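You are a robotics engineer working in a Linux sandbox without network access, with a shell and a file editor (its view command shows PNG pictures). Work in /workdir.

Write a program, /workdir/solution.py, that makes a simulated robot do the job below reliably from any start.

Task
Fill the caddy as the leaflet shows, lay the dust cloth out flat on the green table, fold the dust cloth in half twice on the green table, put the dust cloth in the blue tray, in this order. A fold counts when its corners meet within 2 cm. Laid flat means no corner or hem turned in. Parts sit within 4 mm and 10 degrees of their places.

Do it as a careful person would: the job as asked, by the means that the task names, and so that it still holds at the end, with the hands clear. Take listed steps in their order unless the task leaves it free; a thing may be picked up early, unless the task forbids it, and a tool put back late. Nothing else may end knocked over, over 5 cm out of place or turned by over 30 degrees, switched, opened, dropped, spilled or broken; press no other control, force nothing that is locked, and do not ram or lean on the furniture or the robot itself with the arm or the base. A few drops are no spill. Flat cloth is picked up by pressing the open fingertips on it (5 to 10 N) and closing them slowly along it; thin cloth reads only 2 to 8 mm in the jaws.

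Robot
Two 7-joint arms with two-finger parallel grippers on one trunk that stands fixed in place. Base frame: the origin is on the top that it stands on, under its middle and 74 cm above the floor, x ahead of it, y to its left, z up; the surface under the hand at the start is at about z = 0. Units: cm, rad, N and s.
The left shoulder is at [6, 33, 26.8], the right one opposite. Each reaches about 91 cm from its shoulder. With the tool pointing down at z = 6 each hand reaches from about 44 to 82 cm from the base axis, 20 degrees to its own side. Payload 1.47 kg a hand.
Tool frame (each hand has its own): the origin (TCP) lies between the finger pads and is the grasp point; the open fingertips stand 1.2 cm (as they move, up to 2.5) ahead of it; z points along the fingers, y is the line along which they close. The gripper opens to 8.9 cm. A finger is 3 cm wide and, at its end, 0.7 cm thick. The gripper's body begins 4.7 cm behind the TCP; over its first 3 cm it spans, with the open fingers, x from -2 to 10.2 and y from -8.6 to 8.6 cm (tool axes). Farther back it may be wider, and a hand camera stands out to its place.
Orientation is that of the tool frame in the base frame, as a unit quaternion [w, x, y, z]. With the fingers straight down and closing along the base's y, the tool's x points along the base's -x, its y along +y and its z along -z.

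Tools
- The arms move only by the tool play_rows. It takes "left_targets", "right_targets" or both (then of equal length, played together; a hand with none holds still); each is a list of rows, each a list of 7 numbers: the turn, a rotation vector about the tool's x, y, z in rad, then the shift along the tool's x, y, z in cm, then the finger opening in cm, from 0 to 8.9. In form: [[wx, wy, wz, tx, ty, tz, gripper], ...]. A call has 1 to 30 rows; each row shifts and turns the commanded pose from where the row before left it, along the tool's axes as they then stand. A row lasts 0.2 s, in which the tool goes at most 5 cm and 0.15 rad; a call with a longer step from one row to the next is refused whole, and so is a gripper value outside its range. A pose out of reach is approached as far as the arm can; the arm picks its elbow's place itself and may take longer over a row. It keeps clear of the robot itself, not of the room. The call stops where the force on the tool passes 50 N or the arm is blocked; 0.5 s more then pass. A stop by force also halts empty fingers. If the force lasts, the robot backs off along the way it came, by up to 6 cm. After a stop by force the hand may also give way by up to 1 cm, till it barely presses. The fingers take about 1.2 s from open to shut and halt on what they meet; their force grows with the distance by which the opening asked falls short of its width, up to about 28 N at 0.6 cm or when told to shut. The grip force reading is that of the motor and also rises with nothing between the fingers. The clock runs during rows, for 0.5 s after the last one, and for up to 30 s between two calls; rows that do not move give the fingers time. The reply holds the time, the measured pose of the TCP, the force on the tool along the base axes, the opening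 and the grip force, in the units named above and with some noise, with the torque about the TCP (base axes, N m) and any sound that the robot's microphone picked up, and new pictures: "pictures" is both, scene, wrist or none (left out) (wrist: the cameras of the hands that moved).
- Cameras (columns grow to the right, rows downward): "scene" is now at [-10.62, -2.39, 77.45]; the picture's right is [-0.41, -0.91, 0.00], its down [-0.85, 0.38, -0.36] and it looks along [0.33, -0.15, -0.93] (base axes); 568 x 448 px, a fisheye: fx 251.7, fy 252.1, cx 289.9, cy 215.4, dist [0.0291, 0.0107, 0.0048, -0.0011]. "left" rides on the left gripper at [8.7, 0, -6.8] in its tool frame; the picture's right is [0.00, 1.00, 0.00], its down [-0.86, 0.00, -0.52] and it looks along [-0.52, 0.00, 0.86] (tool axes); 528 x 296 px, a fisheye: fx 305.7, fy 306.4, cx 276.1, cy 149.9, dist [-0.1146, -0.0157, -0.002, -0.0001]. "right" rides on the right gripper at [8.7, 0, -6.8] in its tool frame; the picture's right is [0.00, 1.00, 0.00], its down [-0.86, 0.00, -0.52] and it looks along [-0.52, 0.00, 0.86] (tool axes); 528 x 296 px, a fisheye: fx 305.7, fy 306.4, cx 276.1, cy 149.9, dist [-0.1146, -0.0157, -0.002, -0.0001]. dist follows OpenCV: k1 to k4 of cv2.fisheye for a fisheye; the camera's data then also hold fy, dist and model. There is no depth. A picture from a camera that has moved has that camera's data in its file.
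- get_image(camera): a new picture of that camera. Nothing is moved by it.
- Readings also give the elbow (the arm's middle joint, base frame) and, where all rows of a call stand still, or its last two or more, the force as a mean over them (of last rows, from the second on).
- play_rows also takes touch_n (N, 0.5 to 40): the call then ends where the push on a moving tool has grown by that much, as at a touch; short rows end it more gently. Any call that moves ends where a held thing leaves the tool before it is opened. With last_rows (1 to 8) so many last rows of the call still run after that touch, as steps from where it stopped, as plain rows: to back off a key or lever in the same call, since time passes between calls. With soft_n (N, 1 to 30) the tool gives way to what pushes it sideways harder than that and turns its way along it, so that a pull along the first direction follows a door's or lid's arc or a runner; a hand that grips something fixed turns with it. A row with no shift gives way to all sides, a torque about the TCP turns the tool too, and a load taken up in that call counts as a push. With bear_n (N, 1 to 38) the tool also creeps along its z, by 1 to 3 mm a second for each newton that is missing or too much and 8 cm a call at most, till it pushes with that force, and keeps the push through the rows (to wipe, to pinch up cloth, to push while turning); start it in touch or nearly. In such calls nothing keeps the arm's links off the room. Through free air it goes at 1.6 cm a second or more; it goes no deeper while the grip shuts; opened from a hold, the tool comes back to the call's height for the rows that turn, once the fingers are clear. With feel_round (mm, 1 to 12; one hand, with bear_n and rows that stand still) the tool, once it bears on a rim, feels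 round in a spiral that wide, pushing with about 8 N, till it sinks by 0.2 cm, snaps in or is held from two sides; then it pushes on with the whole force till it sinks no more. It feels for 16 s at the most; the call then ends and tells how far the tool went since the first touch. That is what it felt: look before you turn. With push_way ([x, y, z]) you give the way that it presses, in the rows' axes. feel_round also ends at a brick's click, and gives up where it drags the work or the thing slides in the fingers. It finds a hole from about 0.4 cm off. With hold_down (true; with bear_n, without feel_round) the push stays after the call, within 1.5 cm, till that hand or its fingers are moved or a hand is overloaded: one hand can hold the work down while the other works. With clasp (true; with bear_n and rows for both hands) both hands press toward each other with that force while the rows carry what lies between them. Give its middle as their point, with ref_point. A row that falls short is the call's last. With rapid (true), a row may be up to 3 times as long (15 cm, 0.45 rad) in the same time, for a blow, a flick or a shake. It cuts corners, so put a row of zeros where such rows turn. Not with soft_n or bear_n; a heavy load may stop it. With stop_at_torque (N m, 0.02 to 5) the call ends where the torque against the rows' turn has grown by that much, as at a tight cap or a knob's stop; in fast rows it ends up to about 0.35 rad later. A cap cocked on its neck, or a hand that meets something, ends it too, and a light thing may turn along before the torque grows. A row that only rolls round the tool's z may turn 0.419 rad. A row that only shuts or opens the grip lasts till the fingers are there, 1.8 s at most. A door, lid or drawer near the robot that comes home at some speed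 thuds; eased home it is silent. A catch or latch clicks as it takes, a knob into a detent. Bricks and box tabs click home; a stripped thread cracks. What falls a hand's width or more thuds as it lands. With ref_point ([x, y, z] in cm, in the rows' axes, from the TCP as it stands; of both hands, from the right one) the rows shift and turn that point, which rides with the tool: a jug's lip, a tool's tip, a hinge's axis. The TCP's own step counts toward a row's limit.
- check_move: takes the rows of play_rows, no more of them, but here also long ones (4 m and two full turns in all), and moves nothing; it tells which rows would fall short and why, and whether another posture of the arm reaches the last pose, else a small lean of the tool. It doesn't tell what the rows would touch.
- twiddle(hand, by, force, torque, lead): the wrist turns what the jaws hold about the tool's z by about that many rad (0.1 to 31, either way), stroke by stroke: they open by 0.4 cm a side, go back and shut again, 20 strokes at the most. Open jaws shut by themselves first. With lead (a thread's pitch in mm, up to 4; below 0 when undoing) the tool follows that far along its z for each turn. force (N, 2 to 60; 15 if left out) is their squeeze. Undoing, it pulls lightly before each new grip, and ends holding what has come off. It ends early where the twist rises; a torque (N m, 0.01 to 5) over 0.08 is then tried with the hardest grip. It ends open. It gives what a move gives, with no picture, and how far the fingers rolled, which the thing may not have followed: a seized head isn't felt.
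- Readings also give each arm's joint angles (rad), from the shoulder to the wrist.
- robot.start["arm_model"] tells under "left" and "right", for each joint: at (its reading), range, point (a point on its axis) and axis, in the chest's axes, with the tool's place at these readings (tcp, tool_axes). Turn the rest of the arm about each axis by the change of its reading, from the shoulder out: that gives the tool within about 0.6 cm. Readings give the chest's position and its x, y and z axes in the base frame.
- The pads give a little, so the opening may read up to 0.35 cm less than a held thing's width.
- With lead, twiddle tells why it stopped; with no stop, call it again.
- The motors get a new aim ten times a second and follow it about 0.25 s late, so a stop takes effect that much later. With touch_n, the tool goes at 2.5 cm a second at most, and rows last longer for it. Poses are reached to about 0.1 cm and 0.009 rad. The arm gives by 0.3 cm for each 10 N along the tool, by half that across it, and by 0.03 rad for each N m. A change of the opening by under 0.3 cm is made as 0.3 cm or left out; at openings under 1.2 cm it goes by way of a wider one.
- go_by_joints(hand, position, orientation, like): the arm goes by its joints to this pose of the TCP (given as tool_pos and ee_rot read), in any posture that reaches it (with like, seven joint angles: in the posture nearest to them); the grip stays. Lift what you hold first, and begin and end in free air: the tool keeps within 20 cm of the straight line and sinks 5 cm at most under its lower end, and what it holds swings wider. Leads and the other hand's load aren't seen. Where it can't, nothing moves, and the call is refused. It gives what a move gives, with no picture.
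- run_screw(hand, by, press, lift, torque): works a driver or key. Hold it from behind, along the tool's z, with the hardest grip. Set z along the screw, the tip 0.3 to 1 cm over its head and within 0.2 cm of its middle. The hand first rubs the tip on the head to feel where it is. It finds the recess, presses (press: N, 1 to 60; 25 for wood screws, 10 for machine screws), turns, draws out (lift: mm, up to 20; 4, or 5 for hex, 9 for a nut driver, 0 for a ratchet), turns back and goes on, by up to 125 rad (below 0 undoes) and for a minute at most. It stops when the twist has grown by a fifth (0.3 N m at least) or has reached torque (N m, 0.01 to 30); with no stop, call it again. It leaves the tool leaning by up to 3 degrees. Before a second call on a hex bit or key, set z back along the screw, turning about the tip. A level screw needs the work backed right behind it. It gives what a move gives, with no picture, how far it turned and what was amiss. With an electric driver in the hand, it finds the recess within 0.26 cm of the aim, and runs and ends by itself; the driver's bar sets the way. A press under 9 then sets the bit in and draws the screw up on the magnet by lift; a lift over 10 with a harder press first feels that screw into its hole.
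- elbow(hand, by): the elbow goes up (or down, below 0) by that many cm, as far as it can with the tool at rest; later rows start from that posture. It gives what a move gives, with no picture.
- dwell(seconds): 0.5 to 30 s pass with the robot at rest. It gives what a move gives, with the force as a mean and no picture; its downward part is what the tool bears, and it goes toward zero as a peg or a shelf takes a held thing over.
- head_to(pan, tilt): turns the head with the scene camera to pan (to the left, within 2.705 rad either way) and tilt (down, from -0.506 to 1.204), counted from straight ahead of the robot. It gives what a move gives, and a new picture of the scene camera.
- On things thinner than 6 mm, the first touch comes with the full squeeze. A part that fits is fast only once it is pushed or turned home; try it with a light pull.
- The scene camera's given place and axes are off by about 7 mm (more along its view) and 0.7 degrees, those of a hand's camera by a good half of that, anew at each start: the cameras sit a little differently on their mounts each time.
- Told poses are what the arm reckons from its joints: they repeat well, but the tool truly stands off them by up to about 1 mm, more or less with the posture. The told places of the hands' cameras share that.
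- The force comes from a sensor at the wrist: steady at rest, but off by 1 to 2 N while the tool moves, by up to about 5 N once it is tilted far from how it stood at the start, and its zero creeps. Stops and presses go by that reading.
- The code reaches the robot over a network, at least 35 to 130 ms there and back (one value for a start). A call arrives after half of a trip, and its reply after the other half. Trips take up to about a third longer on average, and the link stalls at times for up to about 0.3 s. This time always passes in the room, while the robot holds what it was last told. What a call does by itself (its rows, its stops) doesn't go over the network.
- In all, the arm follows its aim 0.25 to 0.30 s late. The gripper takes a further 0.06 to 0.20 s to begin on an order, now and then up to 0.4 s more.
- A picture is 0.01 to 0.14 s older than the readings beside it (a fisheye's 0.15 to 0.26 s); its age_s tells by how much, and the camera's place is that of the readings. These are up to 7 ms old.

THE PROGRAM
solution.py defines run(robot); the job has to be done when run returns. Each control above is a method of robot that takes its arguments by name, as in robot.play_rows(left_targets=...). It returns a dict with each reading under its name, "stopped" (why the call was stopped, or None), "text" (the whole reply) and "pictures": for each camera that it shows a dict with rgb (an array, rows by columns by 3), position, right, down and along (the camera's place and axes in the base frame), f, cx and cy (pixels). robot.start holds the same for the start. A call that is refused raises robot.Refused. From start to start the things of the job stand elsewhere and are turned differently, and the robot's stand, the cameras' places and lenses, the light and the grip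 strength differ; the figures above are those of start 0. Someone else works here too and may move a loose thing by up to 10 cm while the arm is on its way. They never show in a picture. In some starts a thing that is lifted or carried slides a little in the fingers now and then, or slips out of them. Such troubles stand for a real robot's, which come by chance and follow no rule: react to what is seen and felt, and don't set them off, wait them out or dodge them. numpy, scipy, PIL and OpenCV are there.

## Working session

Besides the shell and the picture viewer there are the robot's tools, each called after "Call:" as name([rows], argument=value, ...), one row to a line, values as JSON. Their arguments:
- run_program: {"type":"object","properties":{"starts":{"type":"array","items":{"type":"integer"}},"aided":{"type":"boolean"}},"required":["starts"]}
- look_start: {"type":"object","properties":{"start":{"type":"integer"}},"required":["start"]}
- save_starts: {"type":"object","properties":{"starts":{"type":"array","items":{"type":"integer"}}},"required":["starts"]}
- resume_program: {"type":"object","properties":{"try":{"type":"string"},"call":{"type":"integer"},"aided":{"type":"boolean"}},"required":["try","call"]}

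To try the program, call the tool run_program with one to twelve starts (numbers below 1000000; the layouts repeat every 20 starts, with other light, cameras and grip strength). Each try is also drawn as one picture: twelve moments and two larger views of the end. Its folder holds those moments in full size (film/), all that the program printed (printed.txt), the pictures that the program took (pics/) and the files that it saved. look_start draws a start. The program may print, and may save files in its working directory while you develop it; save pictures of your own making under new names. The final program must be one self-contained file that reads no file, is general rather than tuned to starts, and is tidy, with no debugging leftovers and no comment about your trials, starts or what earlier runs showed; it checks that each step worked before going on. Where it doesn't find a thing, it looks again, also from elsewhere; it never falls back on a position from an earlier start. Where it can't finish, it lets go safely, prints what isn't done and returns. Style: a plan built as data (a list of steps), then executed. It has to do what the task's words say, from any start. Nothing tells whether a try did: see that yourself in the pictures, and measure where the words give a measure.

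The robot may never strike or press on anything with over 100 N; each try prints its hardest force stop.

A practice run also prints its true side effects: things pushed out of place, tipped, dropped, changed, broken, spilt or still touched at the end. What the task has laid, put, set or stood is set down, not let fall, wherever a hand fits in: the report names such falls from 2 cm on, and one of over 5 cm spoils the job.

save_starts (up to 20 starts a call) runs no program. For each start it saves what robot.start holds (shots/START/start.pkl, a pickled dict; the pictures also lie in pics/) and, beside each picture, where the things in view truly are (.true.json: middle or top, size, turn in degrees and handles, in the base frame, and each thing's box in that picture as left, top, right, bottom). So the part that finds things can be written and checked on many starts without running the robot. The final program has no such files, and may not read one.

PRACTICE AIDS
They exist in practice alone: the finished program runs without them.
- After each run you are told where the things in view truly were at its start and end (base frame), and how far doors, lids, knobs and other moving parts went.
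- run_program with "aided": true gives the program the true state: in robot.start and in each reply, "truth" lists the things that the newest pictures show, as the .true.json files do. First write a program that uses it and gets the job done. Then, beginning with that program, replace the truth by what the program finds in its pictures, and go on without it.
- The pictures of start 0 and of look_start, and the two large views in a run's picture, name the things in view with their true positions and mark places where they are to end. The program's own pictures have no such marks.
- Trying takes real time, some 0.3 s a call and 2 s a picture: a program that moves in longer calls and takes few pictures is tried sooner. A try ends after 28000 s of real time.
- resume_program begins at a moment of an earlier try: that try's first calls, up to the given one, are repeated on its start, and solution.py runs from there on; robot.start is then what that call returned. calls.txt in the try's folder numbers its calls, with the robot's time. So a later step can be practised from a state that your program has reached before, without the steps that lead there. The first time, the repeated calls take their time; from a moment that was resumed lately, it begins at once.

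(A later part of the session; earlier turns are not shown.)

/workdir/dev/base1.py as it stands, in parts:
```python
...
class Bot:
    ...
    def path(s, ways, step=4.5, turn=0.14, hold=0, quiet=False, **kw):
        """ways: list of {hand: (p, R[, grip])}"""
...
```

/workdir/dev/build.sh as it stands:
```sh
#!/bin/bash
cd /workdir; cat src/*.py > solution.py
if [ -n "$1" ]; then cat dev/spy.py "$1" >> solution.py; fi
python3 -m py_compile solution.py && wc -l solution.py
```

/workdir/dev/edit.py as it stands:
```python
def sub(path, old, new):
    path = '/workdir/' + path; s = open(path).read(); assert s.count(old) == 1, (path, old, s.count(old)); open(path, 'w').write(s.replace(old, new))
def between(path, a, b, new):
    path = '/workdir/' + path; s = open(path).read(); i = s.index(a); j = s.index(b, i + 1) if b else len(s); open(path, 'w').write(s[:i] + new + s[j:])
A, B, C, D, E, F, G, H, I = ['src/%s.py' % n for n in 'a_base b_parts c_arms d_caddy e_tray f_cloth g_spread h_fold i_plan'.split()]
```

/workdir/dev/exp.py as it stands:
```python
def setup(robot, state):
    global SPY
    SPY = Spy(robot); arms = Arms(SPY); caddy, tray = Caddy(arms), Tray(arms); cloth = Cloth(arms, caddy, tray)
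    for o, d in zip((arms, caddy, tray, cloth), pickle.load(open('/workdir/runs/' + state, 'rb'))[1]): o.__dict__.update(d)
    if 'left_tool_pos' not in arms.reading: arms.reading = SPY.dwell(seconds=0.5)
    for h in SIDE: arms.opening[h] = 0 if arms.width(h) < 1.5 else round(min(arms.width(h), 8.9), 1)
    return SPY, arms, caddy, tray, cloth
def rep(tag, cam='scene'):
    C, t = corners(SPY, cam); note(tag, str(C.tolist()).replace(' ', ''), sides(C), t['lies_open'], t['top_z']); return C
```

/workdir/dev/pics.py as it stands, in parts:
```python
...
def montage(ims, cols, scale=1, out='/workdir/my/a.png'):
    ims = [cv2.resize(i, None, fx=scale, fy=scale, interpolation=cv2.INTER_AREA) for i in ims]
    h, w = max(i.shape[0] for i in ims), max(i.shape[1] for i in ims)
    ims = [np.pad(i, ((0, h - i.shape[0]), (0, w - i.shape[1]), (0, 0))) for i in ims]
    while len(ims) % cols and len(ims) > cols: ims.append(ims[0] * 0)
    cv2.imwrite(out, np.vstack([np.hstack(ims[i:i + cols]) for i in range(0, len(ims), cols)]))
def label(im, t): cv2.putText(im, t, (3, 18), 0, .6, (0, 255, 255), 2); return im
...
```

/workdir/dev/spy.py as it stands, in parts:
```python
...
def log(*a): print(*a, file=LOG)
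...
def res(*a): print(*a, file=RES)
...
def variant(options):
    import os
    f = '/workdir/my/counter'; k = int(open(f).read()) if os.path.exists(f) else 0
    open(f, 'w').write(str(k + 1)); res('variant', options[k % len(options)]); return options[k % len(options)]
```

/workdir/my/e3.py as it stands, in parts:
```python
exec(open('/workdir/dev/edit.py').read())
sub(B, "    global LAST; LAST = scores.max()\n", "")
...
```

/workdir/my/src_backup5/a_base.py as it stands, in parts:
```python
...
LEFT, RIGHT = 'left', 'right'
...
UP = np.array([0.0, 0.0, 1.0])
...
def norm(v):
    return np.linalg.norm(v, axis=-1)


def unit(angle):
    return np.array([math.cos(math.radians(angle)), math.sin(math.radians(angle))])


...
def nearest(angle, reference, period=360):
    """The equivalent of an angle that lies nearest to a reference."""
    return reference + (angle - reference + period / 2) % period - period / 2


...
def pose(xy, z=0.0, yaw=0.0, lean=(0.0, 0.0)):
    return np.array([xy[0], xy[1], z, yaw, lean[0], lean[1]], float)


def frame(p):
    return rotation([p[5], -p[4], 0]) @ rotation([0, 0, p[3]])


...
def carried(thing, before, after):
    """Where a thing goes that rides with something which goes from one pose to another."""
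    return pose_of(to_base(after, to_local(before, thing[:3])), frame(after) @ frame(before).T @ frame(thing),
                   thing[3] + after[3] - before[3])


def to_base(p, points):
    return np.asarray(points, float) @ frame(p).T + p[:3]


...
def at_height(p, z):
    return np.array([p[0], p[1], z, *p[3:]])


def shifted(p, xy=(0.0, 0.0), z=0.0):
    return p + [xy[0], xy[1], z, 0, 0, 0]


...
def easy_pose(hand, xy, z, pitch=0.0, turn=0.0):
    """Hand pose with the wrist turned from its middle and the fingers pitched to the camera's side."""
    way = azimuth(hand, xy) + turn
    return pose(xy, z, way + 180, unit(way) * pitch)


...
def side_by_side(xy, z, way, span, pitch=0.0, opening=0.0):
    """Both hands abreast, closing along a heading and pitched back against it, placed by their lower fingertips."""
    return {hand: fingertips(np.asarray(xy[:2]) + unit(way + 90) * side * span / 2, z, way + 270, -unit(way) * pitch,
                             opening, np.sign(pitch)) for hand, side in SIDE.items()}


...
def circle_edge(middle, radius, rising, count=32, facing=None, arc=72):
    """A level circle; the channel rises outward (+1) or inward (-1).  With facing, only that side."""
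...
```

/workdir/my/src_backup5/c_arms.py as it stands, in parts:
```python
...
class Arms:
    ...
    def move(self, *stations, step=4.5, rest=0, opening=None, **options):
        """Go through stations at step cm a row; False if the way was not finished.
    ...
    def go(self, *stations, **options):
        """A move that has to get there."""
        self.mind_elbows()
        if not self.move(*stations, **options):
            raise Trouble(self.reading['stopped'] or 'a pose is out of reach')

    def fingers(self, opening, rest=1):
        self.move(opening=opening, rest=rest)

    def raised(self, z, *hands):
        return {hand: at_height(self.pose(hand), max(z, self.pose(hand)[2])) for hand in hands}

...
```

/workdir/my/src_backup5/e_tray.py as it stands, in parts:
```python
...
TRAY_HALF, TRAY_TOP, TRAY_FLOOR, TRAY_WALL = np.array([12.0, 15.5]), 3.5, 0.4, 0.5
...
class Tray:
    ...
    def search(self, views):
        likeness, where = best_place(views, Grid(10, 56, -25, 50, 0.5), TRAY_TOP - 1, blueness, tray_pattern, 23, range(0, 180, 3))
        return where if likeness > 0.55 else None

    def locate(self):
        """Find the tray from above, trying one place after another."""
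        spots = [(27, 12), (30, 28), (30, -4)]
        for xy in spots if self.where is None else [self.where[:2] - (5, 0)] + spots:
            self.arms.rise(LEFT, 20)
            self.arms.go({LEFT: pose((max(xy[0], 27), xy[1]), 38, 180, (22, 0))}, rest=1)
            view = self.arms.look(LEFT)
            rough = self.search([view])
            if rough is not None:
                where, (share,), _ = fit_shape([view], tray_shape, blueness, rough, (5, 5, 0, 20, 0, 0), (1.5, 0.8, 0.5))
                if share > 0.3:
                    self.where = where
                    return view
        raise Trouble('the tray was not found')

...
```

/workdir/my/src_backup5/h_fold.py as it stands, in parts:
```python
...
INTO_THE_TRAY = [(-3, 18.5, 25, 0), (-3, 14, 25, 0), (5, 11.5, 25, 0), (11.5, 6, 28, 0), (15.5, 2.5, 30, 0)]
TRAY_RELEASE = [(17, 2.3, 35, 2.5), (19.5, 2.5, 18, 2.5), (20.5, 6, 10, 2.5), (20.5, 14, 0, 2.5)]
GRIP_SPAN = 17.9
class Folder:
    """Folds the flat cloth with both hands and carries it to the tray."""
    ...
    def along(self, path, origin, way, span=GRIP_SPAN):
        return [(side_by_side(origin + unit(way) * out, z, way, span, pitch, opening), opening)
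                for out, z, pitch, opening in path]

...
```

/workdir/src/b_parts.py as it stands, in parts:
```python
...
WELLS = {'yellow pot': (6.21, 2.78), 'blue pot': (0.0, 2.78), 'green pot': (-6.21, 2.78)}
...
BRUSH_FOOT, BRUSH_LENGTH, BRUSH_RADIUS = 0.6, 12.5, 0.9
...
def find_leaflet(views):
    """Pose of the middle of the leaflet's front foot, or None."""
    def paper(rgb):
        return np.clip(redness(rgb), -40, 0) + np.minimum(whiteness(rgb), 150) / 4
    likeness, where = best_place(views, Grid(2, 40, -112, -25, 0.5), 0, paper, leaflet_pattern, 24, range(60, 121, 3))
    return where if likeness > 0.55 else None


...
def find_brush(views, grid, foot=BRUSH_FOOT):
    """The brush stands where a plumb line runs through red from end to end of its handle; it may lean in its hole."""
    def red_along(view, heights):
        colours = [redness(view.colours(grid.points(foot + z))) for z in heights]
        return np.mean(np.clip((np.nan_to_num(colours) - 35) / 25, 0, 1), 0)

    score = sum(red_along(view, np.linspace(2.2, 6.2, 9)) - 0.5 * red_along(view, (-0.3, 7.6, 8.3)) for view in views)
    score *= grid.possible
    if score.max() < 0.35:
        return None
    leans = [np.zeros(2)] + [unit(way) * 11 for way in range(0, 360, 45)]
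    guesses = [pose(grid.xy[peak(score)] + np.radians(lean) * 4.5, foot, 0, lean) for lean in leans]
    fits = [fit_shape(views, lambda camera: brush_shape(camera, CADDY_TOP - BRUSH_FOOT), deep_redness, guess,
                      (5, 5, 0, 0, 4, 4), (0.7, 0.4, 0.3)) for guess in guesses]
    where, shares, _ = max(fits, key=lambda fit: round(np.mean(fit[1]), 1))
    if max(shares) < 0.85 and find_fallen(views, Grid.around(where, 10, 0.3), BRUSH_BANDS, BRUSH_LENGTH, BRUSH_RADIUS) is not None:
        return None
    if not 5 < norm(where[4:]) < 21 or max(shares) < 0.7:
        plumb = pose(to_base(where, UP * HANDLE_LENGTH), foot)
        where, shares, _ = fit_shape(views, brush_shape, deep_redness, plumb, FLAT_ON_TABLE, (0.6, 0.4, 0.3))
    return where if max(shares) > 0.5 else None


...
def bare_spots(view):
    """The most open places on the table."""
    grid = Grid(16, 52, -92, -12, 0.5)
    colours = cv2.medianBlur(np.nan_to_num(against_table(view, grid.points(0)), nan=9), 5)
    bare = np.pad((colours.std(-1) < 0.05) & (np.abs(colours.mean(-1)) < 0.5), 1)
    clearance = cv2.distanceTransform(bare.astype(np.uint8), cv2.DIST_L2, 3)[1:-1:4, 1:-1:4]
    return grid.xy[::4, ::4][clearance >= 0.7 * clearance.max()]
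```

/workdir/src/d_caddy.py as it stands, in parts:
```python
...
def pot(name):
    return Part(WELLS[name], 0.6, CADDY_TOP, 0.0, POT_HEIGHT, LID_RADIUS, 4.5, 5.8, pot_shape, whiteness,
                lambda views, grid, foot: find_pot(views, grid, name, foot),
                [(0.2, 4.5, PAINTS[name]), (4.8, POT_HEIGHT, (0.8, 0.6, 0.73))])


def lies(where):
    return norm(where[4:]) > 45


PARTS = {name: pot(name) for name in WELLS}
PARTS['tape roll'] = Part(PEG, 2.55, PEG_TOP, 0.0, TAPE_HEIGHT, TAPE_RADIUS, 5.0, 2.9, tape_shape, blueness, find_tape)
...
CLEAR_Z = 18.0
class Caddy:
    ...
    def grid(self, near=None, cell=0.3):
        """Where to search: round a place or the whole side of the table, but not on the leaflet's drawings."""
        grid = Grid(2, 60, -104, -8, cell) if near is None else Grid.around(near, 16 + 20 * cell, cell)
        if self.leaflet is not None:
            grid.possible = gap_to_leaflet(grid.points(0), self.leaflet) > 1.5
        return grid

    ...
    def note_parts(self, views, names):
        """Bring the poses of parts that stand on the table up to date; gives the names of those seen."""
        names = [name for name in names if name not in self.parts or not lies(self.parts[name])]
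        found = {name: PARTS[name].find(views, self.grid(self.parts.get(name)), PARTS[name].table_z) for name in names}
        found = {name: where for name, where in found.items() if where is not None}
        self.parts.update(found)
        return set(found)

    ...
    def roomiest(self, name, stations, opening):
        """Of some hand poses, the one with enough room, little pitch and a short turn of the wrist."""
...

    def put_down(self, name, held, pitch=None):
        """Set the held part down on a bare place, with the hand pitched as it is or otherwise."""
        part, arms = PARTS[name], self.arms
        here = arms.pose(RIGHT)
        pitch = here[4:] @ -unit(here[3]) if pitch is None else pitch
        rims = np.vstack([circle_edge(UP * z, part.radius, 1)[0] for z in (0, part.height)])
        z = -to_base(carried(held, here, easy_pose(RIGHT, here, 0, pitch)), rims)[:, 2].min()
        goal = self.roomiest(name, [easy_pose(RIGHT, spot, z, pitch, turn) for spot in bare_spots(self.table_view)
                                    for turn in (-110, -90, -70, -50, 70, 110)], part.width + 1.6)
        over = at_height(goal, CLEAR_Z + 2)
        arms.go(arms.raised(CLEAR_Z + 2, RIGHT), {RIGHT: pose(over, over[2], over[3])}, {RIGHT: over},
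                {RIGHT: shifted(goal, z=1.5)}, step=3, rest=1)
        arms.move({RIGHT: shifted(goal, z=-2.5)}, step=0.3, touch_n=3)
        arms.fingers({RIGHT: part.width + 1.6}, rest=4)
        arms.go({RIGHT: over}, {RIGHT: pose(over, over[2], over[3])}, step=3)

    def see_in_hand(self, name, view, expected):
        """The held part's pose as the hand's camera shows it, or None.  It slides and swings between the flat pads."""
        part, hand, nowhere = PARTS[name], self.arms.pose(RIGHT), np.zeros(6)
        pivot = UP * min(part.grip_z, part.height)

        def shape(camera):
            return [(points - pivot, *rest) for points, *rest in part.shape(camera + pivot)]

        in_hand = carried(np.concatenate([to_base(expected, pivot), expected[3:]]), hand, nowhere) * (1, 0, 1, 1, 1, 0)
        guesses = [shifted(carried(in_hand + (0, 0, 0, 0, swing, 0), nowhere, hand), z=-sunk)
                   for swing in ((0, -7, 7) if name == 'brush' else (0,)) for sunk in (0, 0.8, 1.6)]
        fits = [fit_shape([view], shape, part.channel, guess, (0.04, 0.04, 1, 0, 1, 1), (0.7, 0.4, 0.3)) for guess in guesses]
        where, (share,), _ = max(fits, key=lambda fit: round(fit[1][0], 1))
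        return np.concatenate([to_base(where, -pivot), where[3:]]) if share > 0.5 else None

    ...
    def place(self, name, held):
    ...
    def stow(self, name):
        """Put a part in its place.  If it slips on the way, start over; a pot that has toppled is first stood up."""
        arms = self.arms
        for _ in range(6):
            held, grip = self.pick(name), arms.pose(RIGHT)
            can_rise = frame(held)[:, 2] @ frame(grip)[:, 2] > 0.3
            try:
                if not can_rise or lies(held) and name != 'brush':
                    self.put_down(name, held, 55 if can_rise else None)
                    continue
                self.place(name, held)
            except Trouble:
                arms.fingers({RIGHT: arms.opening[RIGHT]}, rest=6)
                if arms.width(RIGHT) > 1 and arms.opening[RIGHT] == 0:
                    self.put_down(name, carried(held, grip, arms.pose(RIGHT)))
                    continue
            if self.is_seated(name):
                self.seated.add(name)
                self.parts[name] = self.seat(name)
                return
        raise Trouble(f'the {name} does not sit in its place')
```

```bash
cd /workdir && python3 - <<'EOF'
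exec(open('/workdir/dev/edit.py').read())
sub(E, "return where if likeness > 0.55 else None", "return where if likeness > 0.35 else None")
sub(E, "if share > 0.3:", "if share > 0.4:")
sub(D, '''        guesses = [shifted(carried(in_hand + (0, 0, 0, 0, swing, 0), nowhere, hand), z=-sunk)
                   for swing in ((0, -7, 7) if name == 'brush' else (0,)) for sunk in (0, 0.8, 1.6)]
''', '''        guesses = [shifted(carried(in_hand, nowhere, hand), z=-sunk) for sunk in (0, 0.8, 1.6)]
''')
sub(B, "if not 5 < norm(where[4:]) < 21 or max(shares) < 0.7:", "if not 6 < norm(where[4:]) < 21 or max(shares) < 0.7 or foot != BRUSH_FOOT:")
sub(D, '''        found = {name: PARTS[name].find(views, self.grid(self.parts.get(name)), PARTS[name].table_z) for name in names}
''', '''        feet = {name: self.parts[name][2] if name in self.parts else PARTS[name].table_z for name in names}
        found = {name: PARTS[name].find(views, self.grid(self.parts.get(name)), feet[name]) for name in names}
''')
between(D, '    def put_down(', '    def see_in_hand', '''    def put_down(self, name, held):
        """Set the held part down on a bare place: on its foot if the hand can be pitched so far, else as it lies."""
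        part, arms = PARTS[name], self.arms
        here = arms.pose(RIGHT)
        pitch = standing_pitch(held, here)
        pitch = here[4:] @ -unit(here[3]) if pitch is None else min(pitch, 10 * part.grip_z - 3)
        rims = np.vstack([circle_edge(UP * z, part.radius, 1)[0] for z in (0, part.height)])
        z = -to_base(carried(held, here, easy_pose(RIGHT, here, 0, pitch)), rims)[:, 2].min()
        goal = self.roomiest(name, [easy_pose(RIGHT, spot, z, pitch, turn) for spot in bare_spots(self.table_view)
                                    for turn in (-110, -90, -70, -50, 70, 110)], part.width + 1.6)
        over = at_height(goal, CLEAR_Z + 2)
        arms.go(arms.raised(CLEAR_Z + 2, RIGHT), {RIGHT: pose(over, over[2], over[3])}, {RIGHT: over},
                {RIGHT: shifted(goal, z=1.5)}, step=3, rest=1)
        arms.move({RIGHT: shifted(goal, z=-2.5)}, step=0.3, touch_n=3)
        arms.fingers({RIGHT: part.width + 1.6}, rest=4)
        arms.go({RIGHT: over}, {RIGHT: pose(over, over[2], over[3])}, step=3)
        left = carried(held, here, goal)
        self.parts[name] = left if lies(left) else pose(left)

''')
sub(D, '''PARTS = {name: pot(name) for name in WELLS}''', '''def standing_pitch(held, hand):
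    """The pitch of the hand at which the part it holds is upright, or None if that is too much."""
    x, _, z = frame(held)[:, 2] @ frame(hand)
    return math.degrees(math.atan2(-x, z)) if z > 0.3 else None


PARTS = {name: pot(name) for name in WELLS}''')
between(D, "            can_rise = frame(held)", "                self.place(name, held)", '''            try:
                if lies(held) and (name != 'brush' or standing_pitch(held, grip) is None):
                    self.put_down(name, held)
                    continue
''')
EOF
sed -n '/def stow(self, name)/,$p' src/d_caddy.py
cat > my/t3.py <<'EOF'
def run(robot):
    robot, arms, caddy, tray, cloth = setup(robot, '058_start76/state_296.pkl')
    tray.where = pose((33.0, 26.5), 0, 90.4)
    f = Folder(cloth)
    way = nearest(tray.where[3], 90, 180) - 180
    wall = tray.where[:2] - unit(way) * (TRAY_HALF[0] - TRAY_WALL)
    turning = [((cloth.edge - 2, 0), 6, 0, 35), ((46, 0), 20, 0, 25), ((40, 8), 20, -30, 25), ((36, 18), 20, -60, 25), (wall + unit(way) * 8, 19, way, 25)]
    rep('gripped', 'left')
    arms.go(*[side_by_side(xy, z, heading_there, GRIP_SPAN, pitch) for xy, z, heading_there, pitch in turning], step=2.5)
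    arms.go(*f.along(INTO_THE_TRAY, wall, way), step=1.5)
    rep('laid', 'left'); rep('laid')
    for st in f.along(TRAY_RELEASE, wall, way):
        arms.move(st, step=0.8); rep('rel', 'left')
    rep('end')
EOF
cat dev/tail_full.py dev/exp.py my/t3.py > my/tail.py; dev/build.sh my/tail.py
```

```text
    def stow(self, name):
        """Put a part in its place.  If it slips on the way, start over; a pot that has toppled is first stood up."""
        arms = self.arms
        for _ in range(6):
            held, grip = self.pick(name), arms.pose(RIGHT)
            try:
                if lies(held) and (name != 'brush' or standing_pitch(held, grip) is None):
                    self.put_down(name, held)
                    continue
                self.place(name, held)
            except Trouble:
                arms.fingers({RIGHT: arms.opening[RIGHT]}, rest=6)
                if arms.width(RIGHT) > 1 and arms.opening[RIGHT] == 0:
                    self.put_down(name, carried(held, grip, arms.pose(RIGHT)))
                    continue
            if self.is_seated(name):
                self.seated.add(name)
                self.parts[name] = self.seat(name)
                return
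        raise Trouble(f'the {name} does not sit in its place')
1875 solution.py
```

Call:
resume_program(try="058_start76", call=322, aided=true)

```text
start 76: the program ran to its end; ended at 710 s after 14 calls; force stops 0; side effects: none; picture: runs/059_start76/film.png
truly, at the start (base frame, cm): touch-up caddy middle [40.8, -41.4, 2.7], turned 172.0 degrees; green paint sample middle [35.4, -60.4, 3.0], turned -166.0 degrees; blue paint sample middle [17.2, -43.3, 3.0], turned -70.0 degrees; yellow paint sample middle [40.8, -71.7, 3.0], turned 167.0 degrees; small tape roll middle [22.9, -62.9, 1.2], turned 73.0 degrees; round sash brush middle [46.0, -53.0, 6.9], turned 90.0 degrees; dust cloth middle [27.6, -17.3, 2.3], its own corners [[34.5, -6.6, 0.2], [23.1, -8.9, 0.1], [20.9, -11.8, 0.1], [25.7, -27.4, 0.2]], 22% lying open; green table top [24.0, -20.0, 0.0], turned 90.0 degrees; blue tray top [25.4, 12.3, 0.4], turned 79.0 degrees; leaflet middle [5.2, -69.0, 13.3], turned 90.0 degrees; blue tray middle [25.4, 12.3, 1.8], turned 79.0 degrees
truly, at the end (base frame, cm): touch-up caddy middle [40.8, -41.4, 2.7], turned 172.0 degrees; green paint sample middle [46.5, -44.9, 3.6], turned -167.0 degrees; blue paint sample middle [40.4, -44.1, 3.6], turned -70.0 degrees; yellow paint sample middle [34.3, -43.4, 3.6], turned -174.0 degrees; small tape roll middle [46.8, -38.7, 3.8], turned 22.0 degrees; round sash brush middle [35.2, -37.2, 6.9], turned 90.0 degrees; dust cloth middle [35.9, 22.1, 1.0], its own corners [[23.9, 16.5, 0.5], [24.5, 17.5, 1.4], [24.3, 16.7, 0.8], [23.9, 16.4, 0.7]], 25% lying open; green table top [24.0, -20.0, 0.0], turned 90.0 degrees; blue tray top [33.1, 26.5, 0.4], turned 90.0 degrees; blue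 tray middle [33.1, 26.5, 1.8], turned 90.0 degrees
```

```bash
cd /workdir; cat runs/059_start76/res.txt; ls runs/059_start76/pics | grep png | tail -8; python3 - <<'EOF'
import sys, glob, cv2; sys.path.insert(0, '/workdir/dev'); from pics import *
fs = sorted(glob.glob('/workdir/runs/059_start76/pics/*left.png'))[-6:]
montage([label(cv2.imread(f), f[-14:]) for f in fs], 3, 0.85)
EOF
```

```text
n1 t0 gripped [[55.7,-10.4,3.1],[55.3,-10.7,3.1],[55.5,-10.0,3.2],[55.7,-10.2,3.3]] [0.5 0.3 0.7 0.3 0.5 0.7] 0.24 3.9
n4 t701 laid [[22.3,20.8,5.3],[22.3,21.2,5.1],[22.9,21.0,5.3],[22.5,20.8,5.4]] [0.4 0.5 0.7 0.2 0.6 0.5] 0.22 5.8
n5 t701 laid [[22.3,20.8,5.3],[22.3,21.2,5.1],[22.9,21.0,5.3],[22.6,20.8,5.4]] [0.4 0.4 0.7 0.3 0.6 0.6] 0.22 5.8
n7 t703 rel [[23.1,19.6,4.6],[22.9,20.8,4.8],[23.5,20.0,4.9],[23.2,19.7,5.0]] [1.2 0.4 1.  0.4 0.6 1.2] 0.24 5.7
n9 t704 rel [[21.8,18.4,0.5],[22.0,19.5,1.4],[22.3,18.6,0.8],[21.9,18.3,0.7]] [1.4 0.5 1.1 0.2 0.6 1.4] 0.25 4.7
n11 t706 rel [[22.6,17.9,0.5],[23.1,18.9,1.3],[23.1,18.0,0.8],[22.7,17.8,0.7]] [1.4 0.5 1.  0.2 0.6 1.3] 0.24 7.7
n13 t709 rel [[23.9,16.5,0.5],[24.5,17.5,1.4],[24.3,16.7,0.8],[23.9,16.4,0.7]] [1.5 0.5 1.  0.2 0.5 1.4] 0.25 4.8
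n14 t709 end [[23.9,16.5,0.5],[24.5,17.5,1.4],[24.3,16.7,0.8],[23.9,16.4,0.7]] [1.5 0.5 1.  0.2 0.5 1.4] 0.25 4.8
372_left.png
376_left.png
377_scene.png
379_left.png
381_left.png
383_left.png
385_left.png
386_scene.png
```

View /workdir/my/a.png

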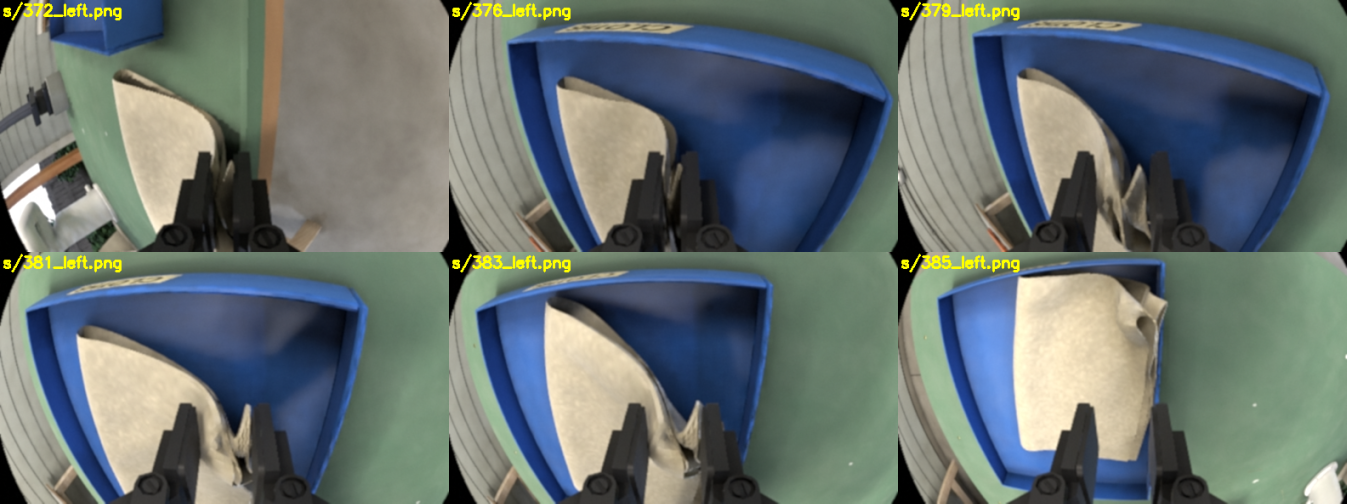

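```bash
cd /workdir && cat > my/t3.py <<'EOF'
V = [([(11, 5.3, 28, 0), (13.8, 2.5, 30, 0)], [(15, 2.2, 35, 5), (19.5, 1.8, 20, 5), (20.7, 6, 10, 5), (20.7, 14, 0, 5)]),
     ([(11.5, 6, 28, 0), (15.5, 2.5, 30, 0)], [(16.5, 2.2, 35, 5), (19.5, 1.8, 20, 5), (20.5, 6, 10, 5), (20.5, 14, 0, 5)]),
     ([(11, 5.3, 28, 0), (13.8, 2.5, 30, 0)], [(15.3, 2.3, 35, 2.5), (19.5, 2.5, 18, 2.5), (20.5, 6, 10, 2.5), (20.5, 14, 0, 2.5)])]
def run(robot):
    robot, arms, caddy, tray, cloth = setup(robot, '058_start76/state_296.pkl')
    into, release = variant(V)
    tray.where = pose((33.0, 26.5), 0, 90.4)
    f = Folder(cloth)
    way = nearest(tray.where[3], 90, 180) - 180
    wall = tray.where[:2] - unit(way) * (TRAY_HALF[0] - TRAY_WALL)
    turning = [((cloth.edge - 2, 0), 6, 0, 35), ((46, 0), 20, 0, 25), ((40, 8), 20, -30, 25), ((36, 18), 20, -60, 25), (wall + unit(way) * 8, 19, way, 25)]
    arms.go(*[side_by_side(xy, z, heading_there, GRIP_SPAN, pitch) for xy, z, heading_there, pitch in turning], step=2.5)
    arms.go(*f.along(INTO_THE_TRAY[:3] + into, wall, way), step=1.5)
    for st in f.along(release, wall, way):
        arms.move(st, step=0.8); rep('rel', 'left')
EOF
rm -f my/counter; cat dev/tail_full.py dev/exp.py my/t3.py > my/tail.py; dev/build.sh my/tail.py
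```

```text
1876 solution.py
```

Call:
resume_program(try="058_start76", call=322, aided=true)

```text
start 76: the program ran to its end; ended at 712 s after 10 calls; force stops 0; side effects: none; picture: runs/060_start76/film.png
truly, at the start (base frame, cm): touch-up caddy middle [40.8, -41.4, 2.7], turned 172.0 degrees; green paint sample middle [35.4, -60.4, 3.0], turned -166.0 degrees; blue paint sample middle [17.2, -43.3, 3.0], turned -70.0 degrees; yellow paint sample middle [40.8, -71.7, 3.0], turned 167.0 degrees; small tape roll middle [22.9, -62.9, 1.2], turned 73.0 degrees; round sash brush middle [46.0, -53.0, 6.9], turned 90.0 degrees; dust cloth middle [27.6, -17.3, 2.3], its own corners [[34.5, -6.6, 0.2], [23.1, -8.9, 0.1], [20.9, -11.8, 0.1], [25.7, -27.4, 0.2]], 22% lying open; green table top [24.0, -20.0, 0.0], turned 90.0 degrees; blue tray top [25.4, 12.3, 0.4], turned 79.0 degrees; leaflet middle [5.2, -69.0, 13.3], turned 90.0 degrees; blue tray middle [25.4, 12.3, 1.8], turned 79.0 degrees
truly, at the end (base frame, cm): touch-up caddy middle [40.8, -41.4, 2.7], turned 172.0 degrees; green paint sample middle [46.5, -44.9, 3.6], turned -167.0 degrees; blue paint sample middle [40.4, -44.1, 3.6], turned -70.0 degrees; yellow paint sample middle [34.3, -43.4, 3.6], turned -174.0 degrees; small tape roll middle [46.8, -38.7, 3.8], turned 22.0 degrees; round sash brush middle [35.2, -37.2, 6.9], turned 90.0 degrees; dust cloth middle [32.8, 27.6, 0.8], its own corners [[22.1, 19.9, 0.5], [22.1, 21.1, 1.3], [22.5, 20.2, 0.8], [22.1, 19.9, 0.7]], 26% lying open; green table top [24.0, -20.0, 0.0], turned 90.0 degrees; blue tray top [33.1, 26.5, 0.4], turned 90.0 degrees; blue tray middle [33.1, 26.5, 1.8], turned 90.0 degrees
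```

```bash
cd /workdir; cat > dev/last.sh <<'EOF'
#!/bin/bash
# last.sh cam n cols scale : notes and last n pictures of the newest run
d=$(ls -d /workdir/runs/* | tail -1); cat $d/res.txt | cut -c1-200
python3 - <<PY
import sys, glob, cv2; sys.path.insert(0, '/workdir/dev'); from pics import *
fs = sorted(glob.glob('$d/pics/*$1.png'), key=lambda f: int(f.split('/')[-1].split('_')[0]))[-$2:]
montage([label(cv2.imread(f), f.split('/')[-1]) for f in fs], $3, $4)
PY
EOF
chmod +x dev/last.sh; dev/last.sh left 4 4 0.7
```

```text
variant ([(11, 5.3, 28, 0), (13.8, 2.5, 30, 0)], [(15, 2.2, 35, 5), (19.5, 1.8, 20, 5), (20.7, 6, 10, 5), (20.7, 14, 0, 5)])
n4 t704 rel [[22.9,21.4,4.5],[22.7,22.7,4.7],[23.2,21.8,4.9],[23.0,21.6,4.9]] [1.3 0.3 1.  0.5 0.6 1.2] 0.23 5.6
n6 t706 rel [[22.1,19.9,0.5],[22.1,21.1,1.3],[22.5,20.2,0.8],[22.1,19.9,0.7]] [1.4 0.5 1.1 0.2 0.6 1.3] 0.26 2.7
n8 t708 rel [[22.1,19.9,0.5],[22.1,21.1,1.3],[22.5,20.2,0.8],[22.1,19.9,0.7]] [1.4 0.5 1.1 0.2 0.6 1.3] 0.26 2.7
n10 t711 rel [[22.1,19.9,0.5],[22.1,21.1,1.3],[22.5,20.2,0.8],[22.1,19.9,0.7]] [1.4 0.5 1.1 0.2 0.6 1.3] 0.26 2.7
```

View /workdir/my/a.png

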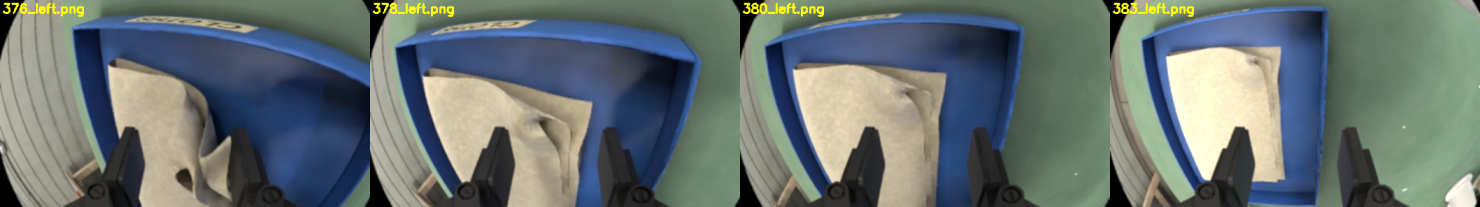

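```bash
cd /workdir && python3 - <<'EOF'
exec(open('/workdir/dev/edit.py').read())
sub(H, "(11.5, 6, 28, 0), (15.5, 2.5, 30, 0)]", "(11, 5.3, 28, 0), (13.8, 2.5, 30, 0)]")
sub(H, "TRAY_RELEASE = [(17, 2.3, 35, 2.5), (19.5, 2.5, 18, 2.5), (20.5, 6, 10, 2.5), (20.5, 14, 0, 2.5)]", "TRAY_RELEASE = [(15, 2.2, 35, 5), (19.5, 1.8, 20, 5), (20.7, 6, 10, 5), (20.7, 14, 0, 5)]")
EOF
cat > dev/corn.py <<'EOF'
import sys, glob, re, numpy as np
np.set_printoptions(precision=1, suppress=True, linewidth=200)
for d in sorted(glob.glob('/workdir/runs/' + sys.argv[1] + '*')):
    for l in open(d + '/log.txt'):
        w = l.split()
        if len(w) > 4 and w[2] == 'PIC' and w[4].startswith('[[') and re.search('fold_once|fold_again|stow', w[1]) and 'pick' not in w[1]:
            tag = w[1].replace('attempt>', '').replace('>from_above>cells>look', '').replace('>cells>look', '')
            if 'is_seated' in tag or 'bring' in tag or float(w[5]) > 0.7: continue
            C = np.array(eval(w[4]))
            print(d[-2:], w[0], tag[:22].ljust(22), C[0], *['%s' % (C[i] - C[j]).round(1) for i, j in ((3, 0), (2, 1), (1, 0), (2, 3))], w[6])
EOF
python3 dev/corn.py 058 | grep -v free_end
```

```text
33 300 fold_once>inspect      [ 21.2 -15.8   0.1] [1.4 0.1 0. ] [1.1 1.4 0. ] [31.5  0.7  0. ] [31.2  2.   0. ] 1.9
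33 321 fold_again>inspect     [ 50.7 -11.9   0.1] [-0.7  0.4  0.2] [ 1.1  1.4 -1.1] [-1.3  0.9  1.3] [0.5 1.9 0. ] 2.2
33 331 stow>slide_to_packet>s [ 56.6 -11.5  -1.2] [-0.3  0.4  1. ] [ 0.8  1.4 -1.5] [-0.7  0.9  2.1] [ 0.4  1.9 -0.4] 2.3
33 343 stow>slide_to_packet>s [ 56.6 -11.5  -1.2] [-0.3  0.4  1. ] [ 0.8  1.4 -1.5] [-0.7  0.9  2.1] [ 0.4  1.9 -0.4] 2.3
33 355 stow>inspect           [22.5 21.6  0.5] [-0.4 -3.7  0.1] [ 0.1 -1.5 -0.7] [ 0.7 -3.1  0.8] [ 1.2 -0.9  0. ] 5.1
33 593 fold_once>inspect      [ 21.5 -15.4   0.4] [-0.2 -0.2 -0.3] [ 0.1  0.1 -0.2] [30.9  0.2 -0.1] [31.2  0.5  0. ] 1.0
33 614 fold_again>inspect     [ 49.2 -12.4   0.1] [ 0.3 -0.1  0.1] [ 0.  -0.2 -0.2] [-0.4  0.2  0.6] [-0.7  0.1  0.3] 1.8
33 624 stow>slide_to_packet>s [ 55.8 -11.   -1.4] [1. 0. 1.] [ 0.  -0.1 -0.3] [0.3 0.1 1.7] [-0.7  0.   0.4] 1.8
33 634 stow>slide_to_packet>s [ 55.8 -11.   -1.4] [1. 0. 1.] [ 0.  -0.1 -0.3] [0.3 0.1 1.7] [-0.7  0.   0.4] 1.8
33 644 stow>slide_to_packet>s [ 55.8 -11.   -1.4] [1. 0. 1.] [ 0.  -0.1 -0.3] [0.3 0.1 1.7] [-0.7  0.   0.4] 1.8
33 656 stow>inspect           [22.7 18.1  0.5] [-0.1 -0.5  0.2] [-0.3 -0.4 -0.3] [-0.2  1.   0.6] [-0.4  1.1  0.1] 2.2
40 348 fold_once>inspect      [ 21.3 -15.6   0.3] [-0.2 -0.2 -0.2] [ 0.4  0.1 -0.2] [30.9  0.   0. ] [31.5  0.3  0. ] 1.0
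40 369 fold_again>inspect     [ 49.4 -10.2   0.1] [0.7 0.3 0.1] [-0.2 -0.4 -0.6] [-0.1  0.6  0.8] [-1.  -0.1  0.1] 2.2
40 379 stow>slide_to_packet>s [ 56.3 -11.2  -1. ] [1.  0.3 0.6] [-0.3 -0.4 -0.6] [0.3 0.6 1.5] [-1.  -0.1  0.3] 2.2
40 388 stow>slide_to_packet>s [ 56.3 -11.2  -1. ] [1.  0.3 0.6] [-0.3 -0.4 -0.6] [0.3 0.6 1.5] [-1.  -0.1  0.3] 2.2
40 400 stow>inspect           [21.6 18.8  0.5] [ 0.1 -0.7  0.2] [-0.3 -0.3 -0.4] [0.3 0.5 0.7] [-0.1  0.9  0.1] 2.0
42 336 fold_once>inspect      [ 21.6 -15.3   0.3] [-0.2 -0.2 -0.2] [-0.1  0.1 -0.3] [31.  -0.1  0.1] [31.1  0.2  0. ] 0.9
42 357 fold_again>inspect     [ 49.3 -13.7   0.1] [0.5 0.  0.2] [ 0.  -0.1 -0.5] [-0.6  0.4  0.8] [-1.1  0.3  0.1] 2.4
42 367 stow>slide_to_packet>s [ 55.7 -11.2  -1.3] [0.9 0.1 0.4] [ 0.  -0.1 -0.6] [0.  0.5 2.1] [-0.9  0.3  1.1] 2.4
42 377 stow>slide_to_packet>s [ 55.7 -11.2  -1.3] [0.9 0.1 0.4] [ 0.  -0.1 -0.6] [0.  0.5 2.1] [-0.9  0.3  1.1] 2.4
42 389 stow>inspect           [22.1 18.3  0.5] [ 0.  -0.4  0.2] [-0.2 -0.2 -0.6] [0.3 1.1 0.9] [0.1 1.3 0.1] 2.8
49 379 fold_once>inspect      [ 21.4 -15.4   0.3] [-0.3 -0.2 -0.2] [ 0.2  0.1 -0.1] [30.7 -0.1 -0.1] [31.2  0.2  0. ] 1.1
49 400 fold_again>inspect     [ 50.6 -11.3   0.1] [0.7 0.4 0.1] [ 0.1  0.1 -0.2] [-0.7  0.1  0.5] [-1.3 -0.2  0.2] 2.5
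49 410 stow>slide_to_packet>s [ 56.1 -10.9  -1. ] [0.9 0.4 0.4] [ 0.   0.1 -0.2] [-0.3  0.   1.4] [-1.2 -0.3  0.8] 2.5
49 422 stow>slide_to_packet>s [ 56.1 -10.9  -1. ] [0.9 0.4 0.4] [ 0.   0.1 -0.2] [-0.3  0.   1.4] [-1.2 -0.3  0.8] 2.5
49 434 stow>inspect           [22.5 18.3  0.5] [ 0.3 -0.7  0.1] [ 0.1 -0.2 -0.2] [-0.3  1.2  0.5] [-0.5  1.7  0.2] 3.0
76 275 fold_once>inspect      [ 21.2 -15.8   0.3] [ 0.8  0.  -0.2] [ 0.9  1.  -0.5] [31.2  0.4  0.3] [31.3  1.4  0. ] 1.8
76 296 fold_again>inspect     [ 50.1 -12.6   0.1] [0.  0.3 0.2] [ 0.3  0.5 -0.4] [-0.5  0.5  0.7] [-0.2  0.7  0.1] 2.4
76 306 stow>slide_to_packet>s [ 56.1 -11.2  -1.3] [0.2 0.3 0.2] [ 0.1  0.6 -0.9] [0.1 0.4 1.9] [0.  0.7 0.8] 2.4
76 317 stow>slide_to_packet>s [ 56.1 -11.2  -1.3] [0.2 0.3 0.2] [ 0.1  0.6 -0.9] [0.1 0.4 1.9] [0.  0.7 0.8] 2.4
76 330 stow>inspect           [23.6 16.9  0.5] [ 0.  -0.1  0.1] [-0.2 -0.9 -0.5] [0.6 1.1 0.8] [0.4 0.3 0.2] 4.7
```

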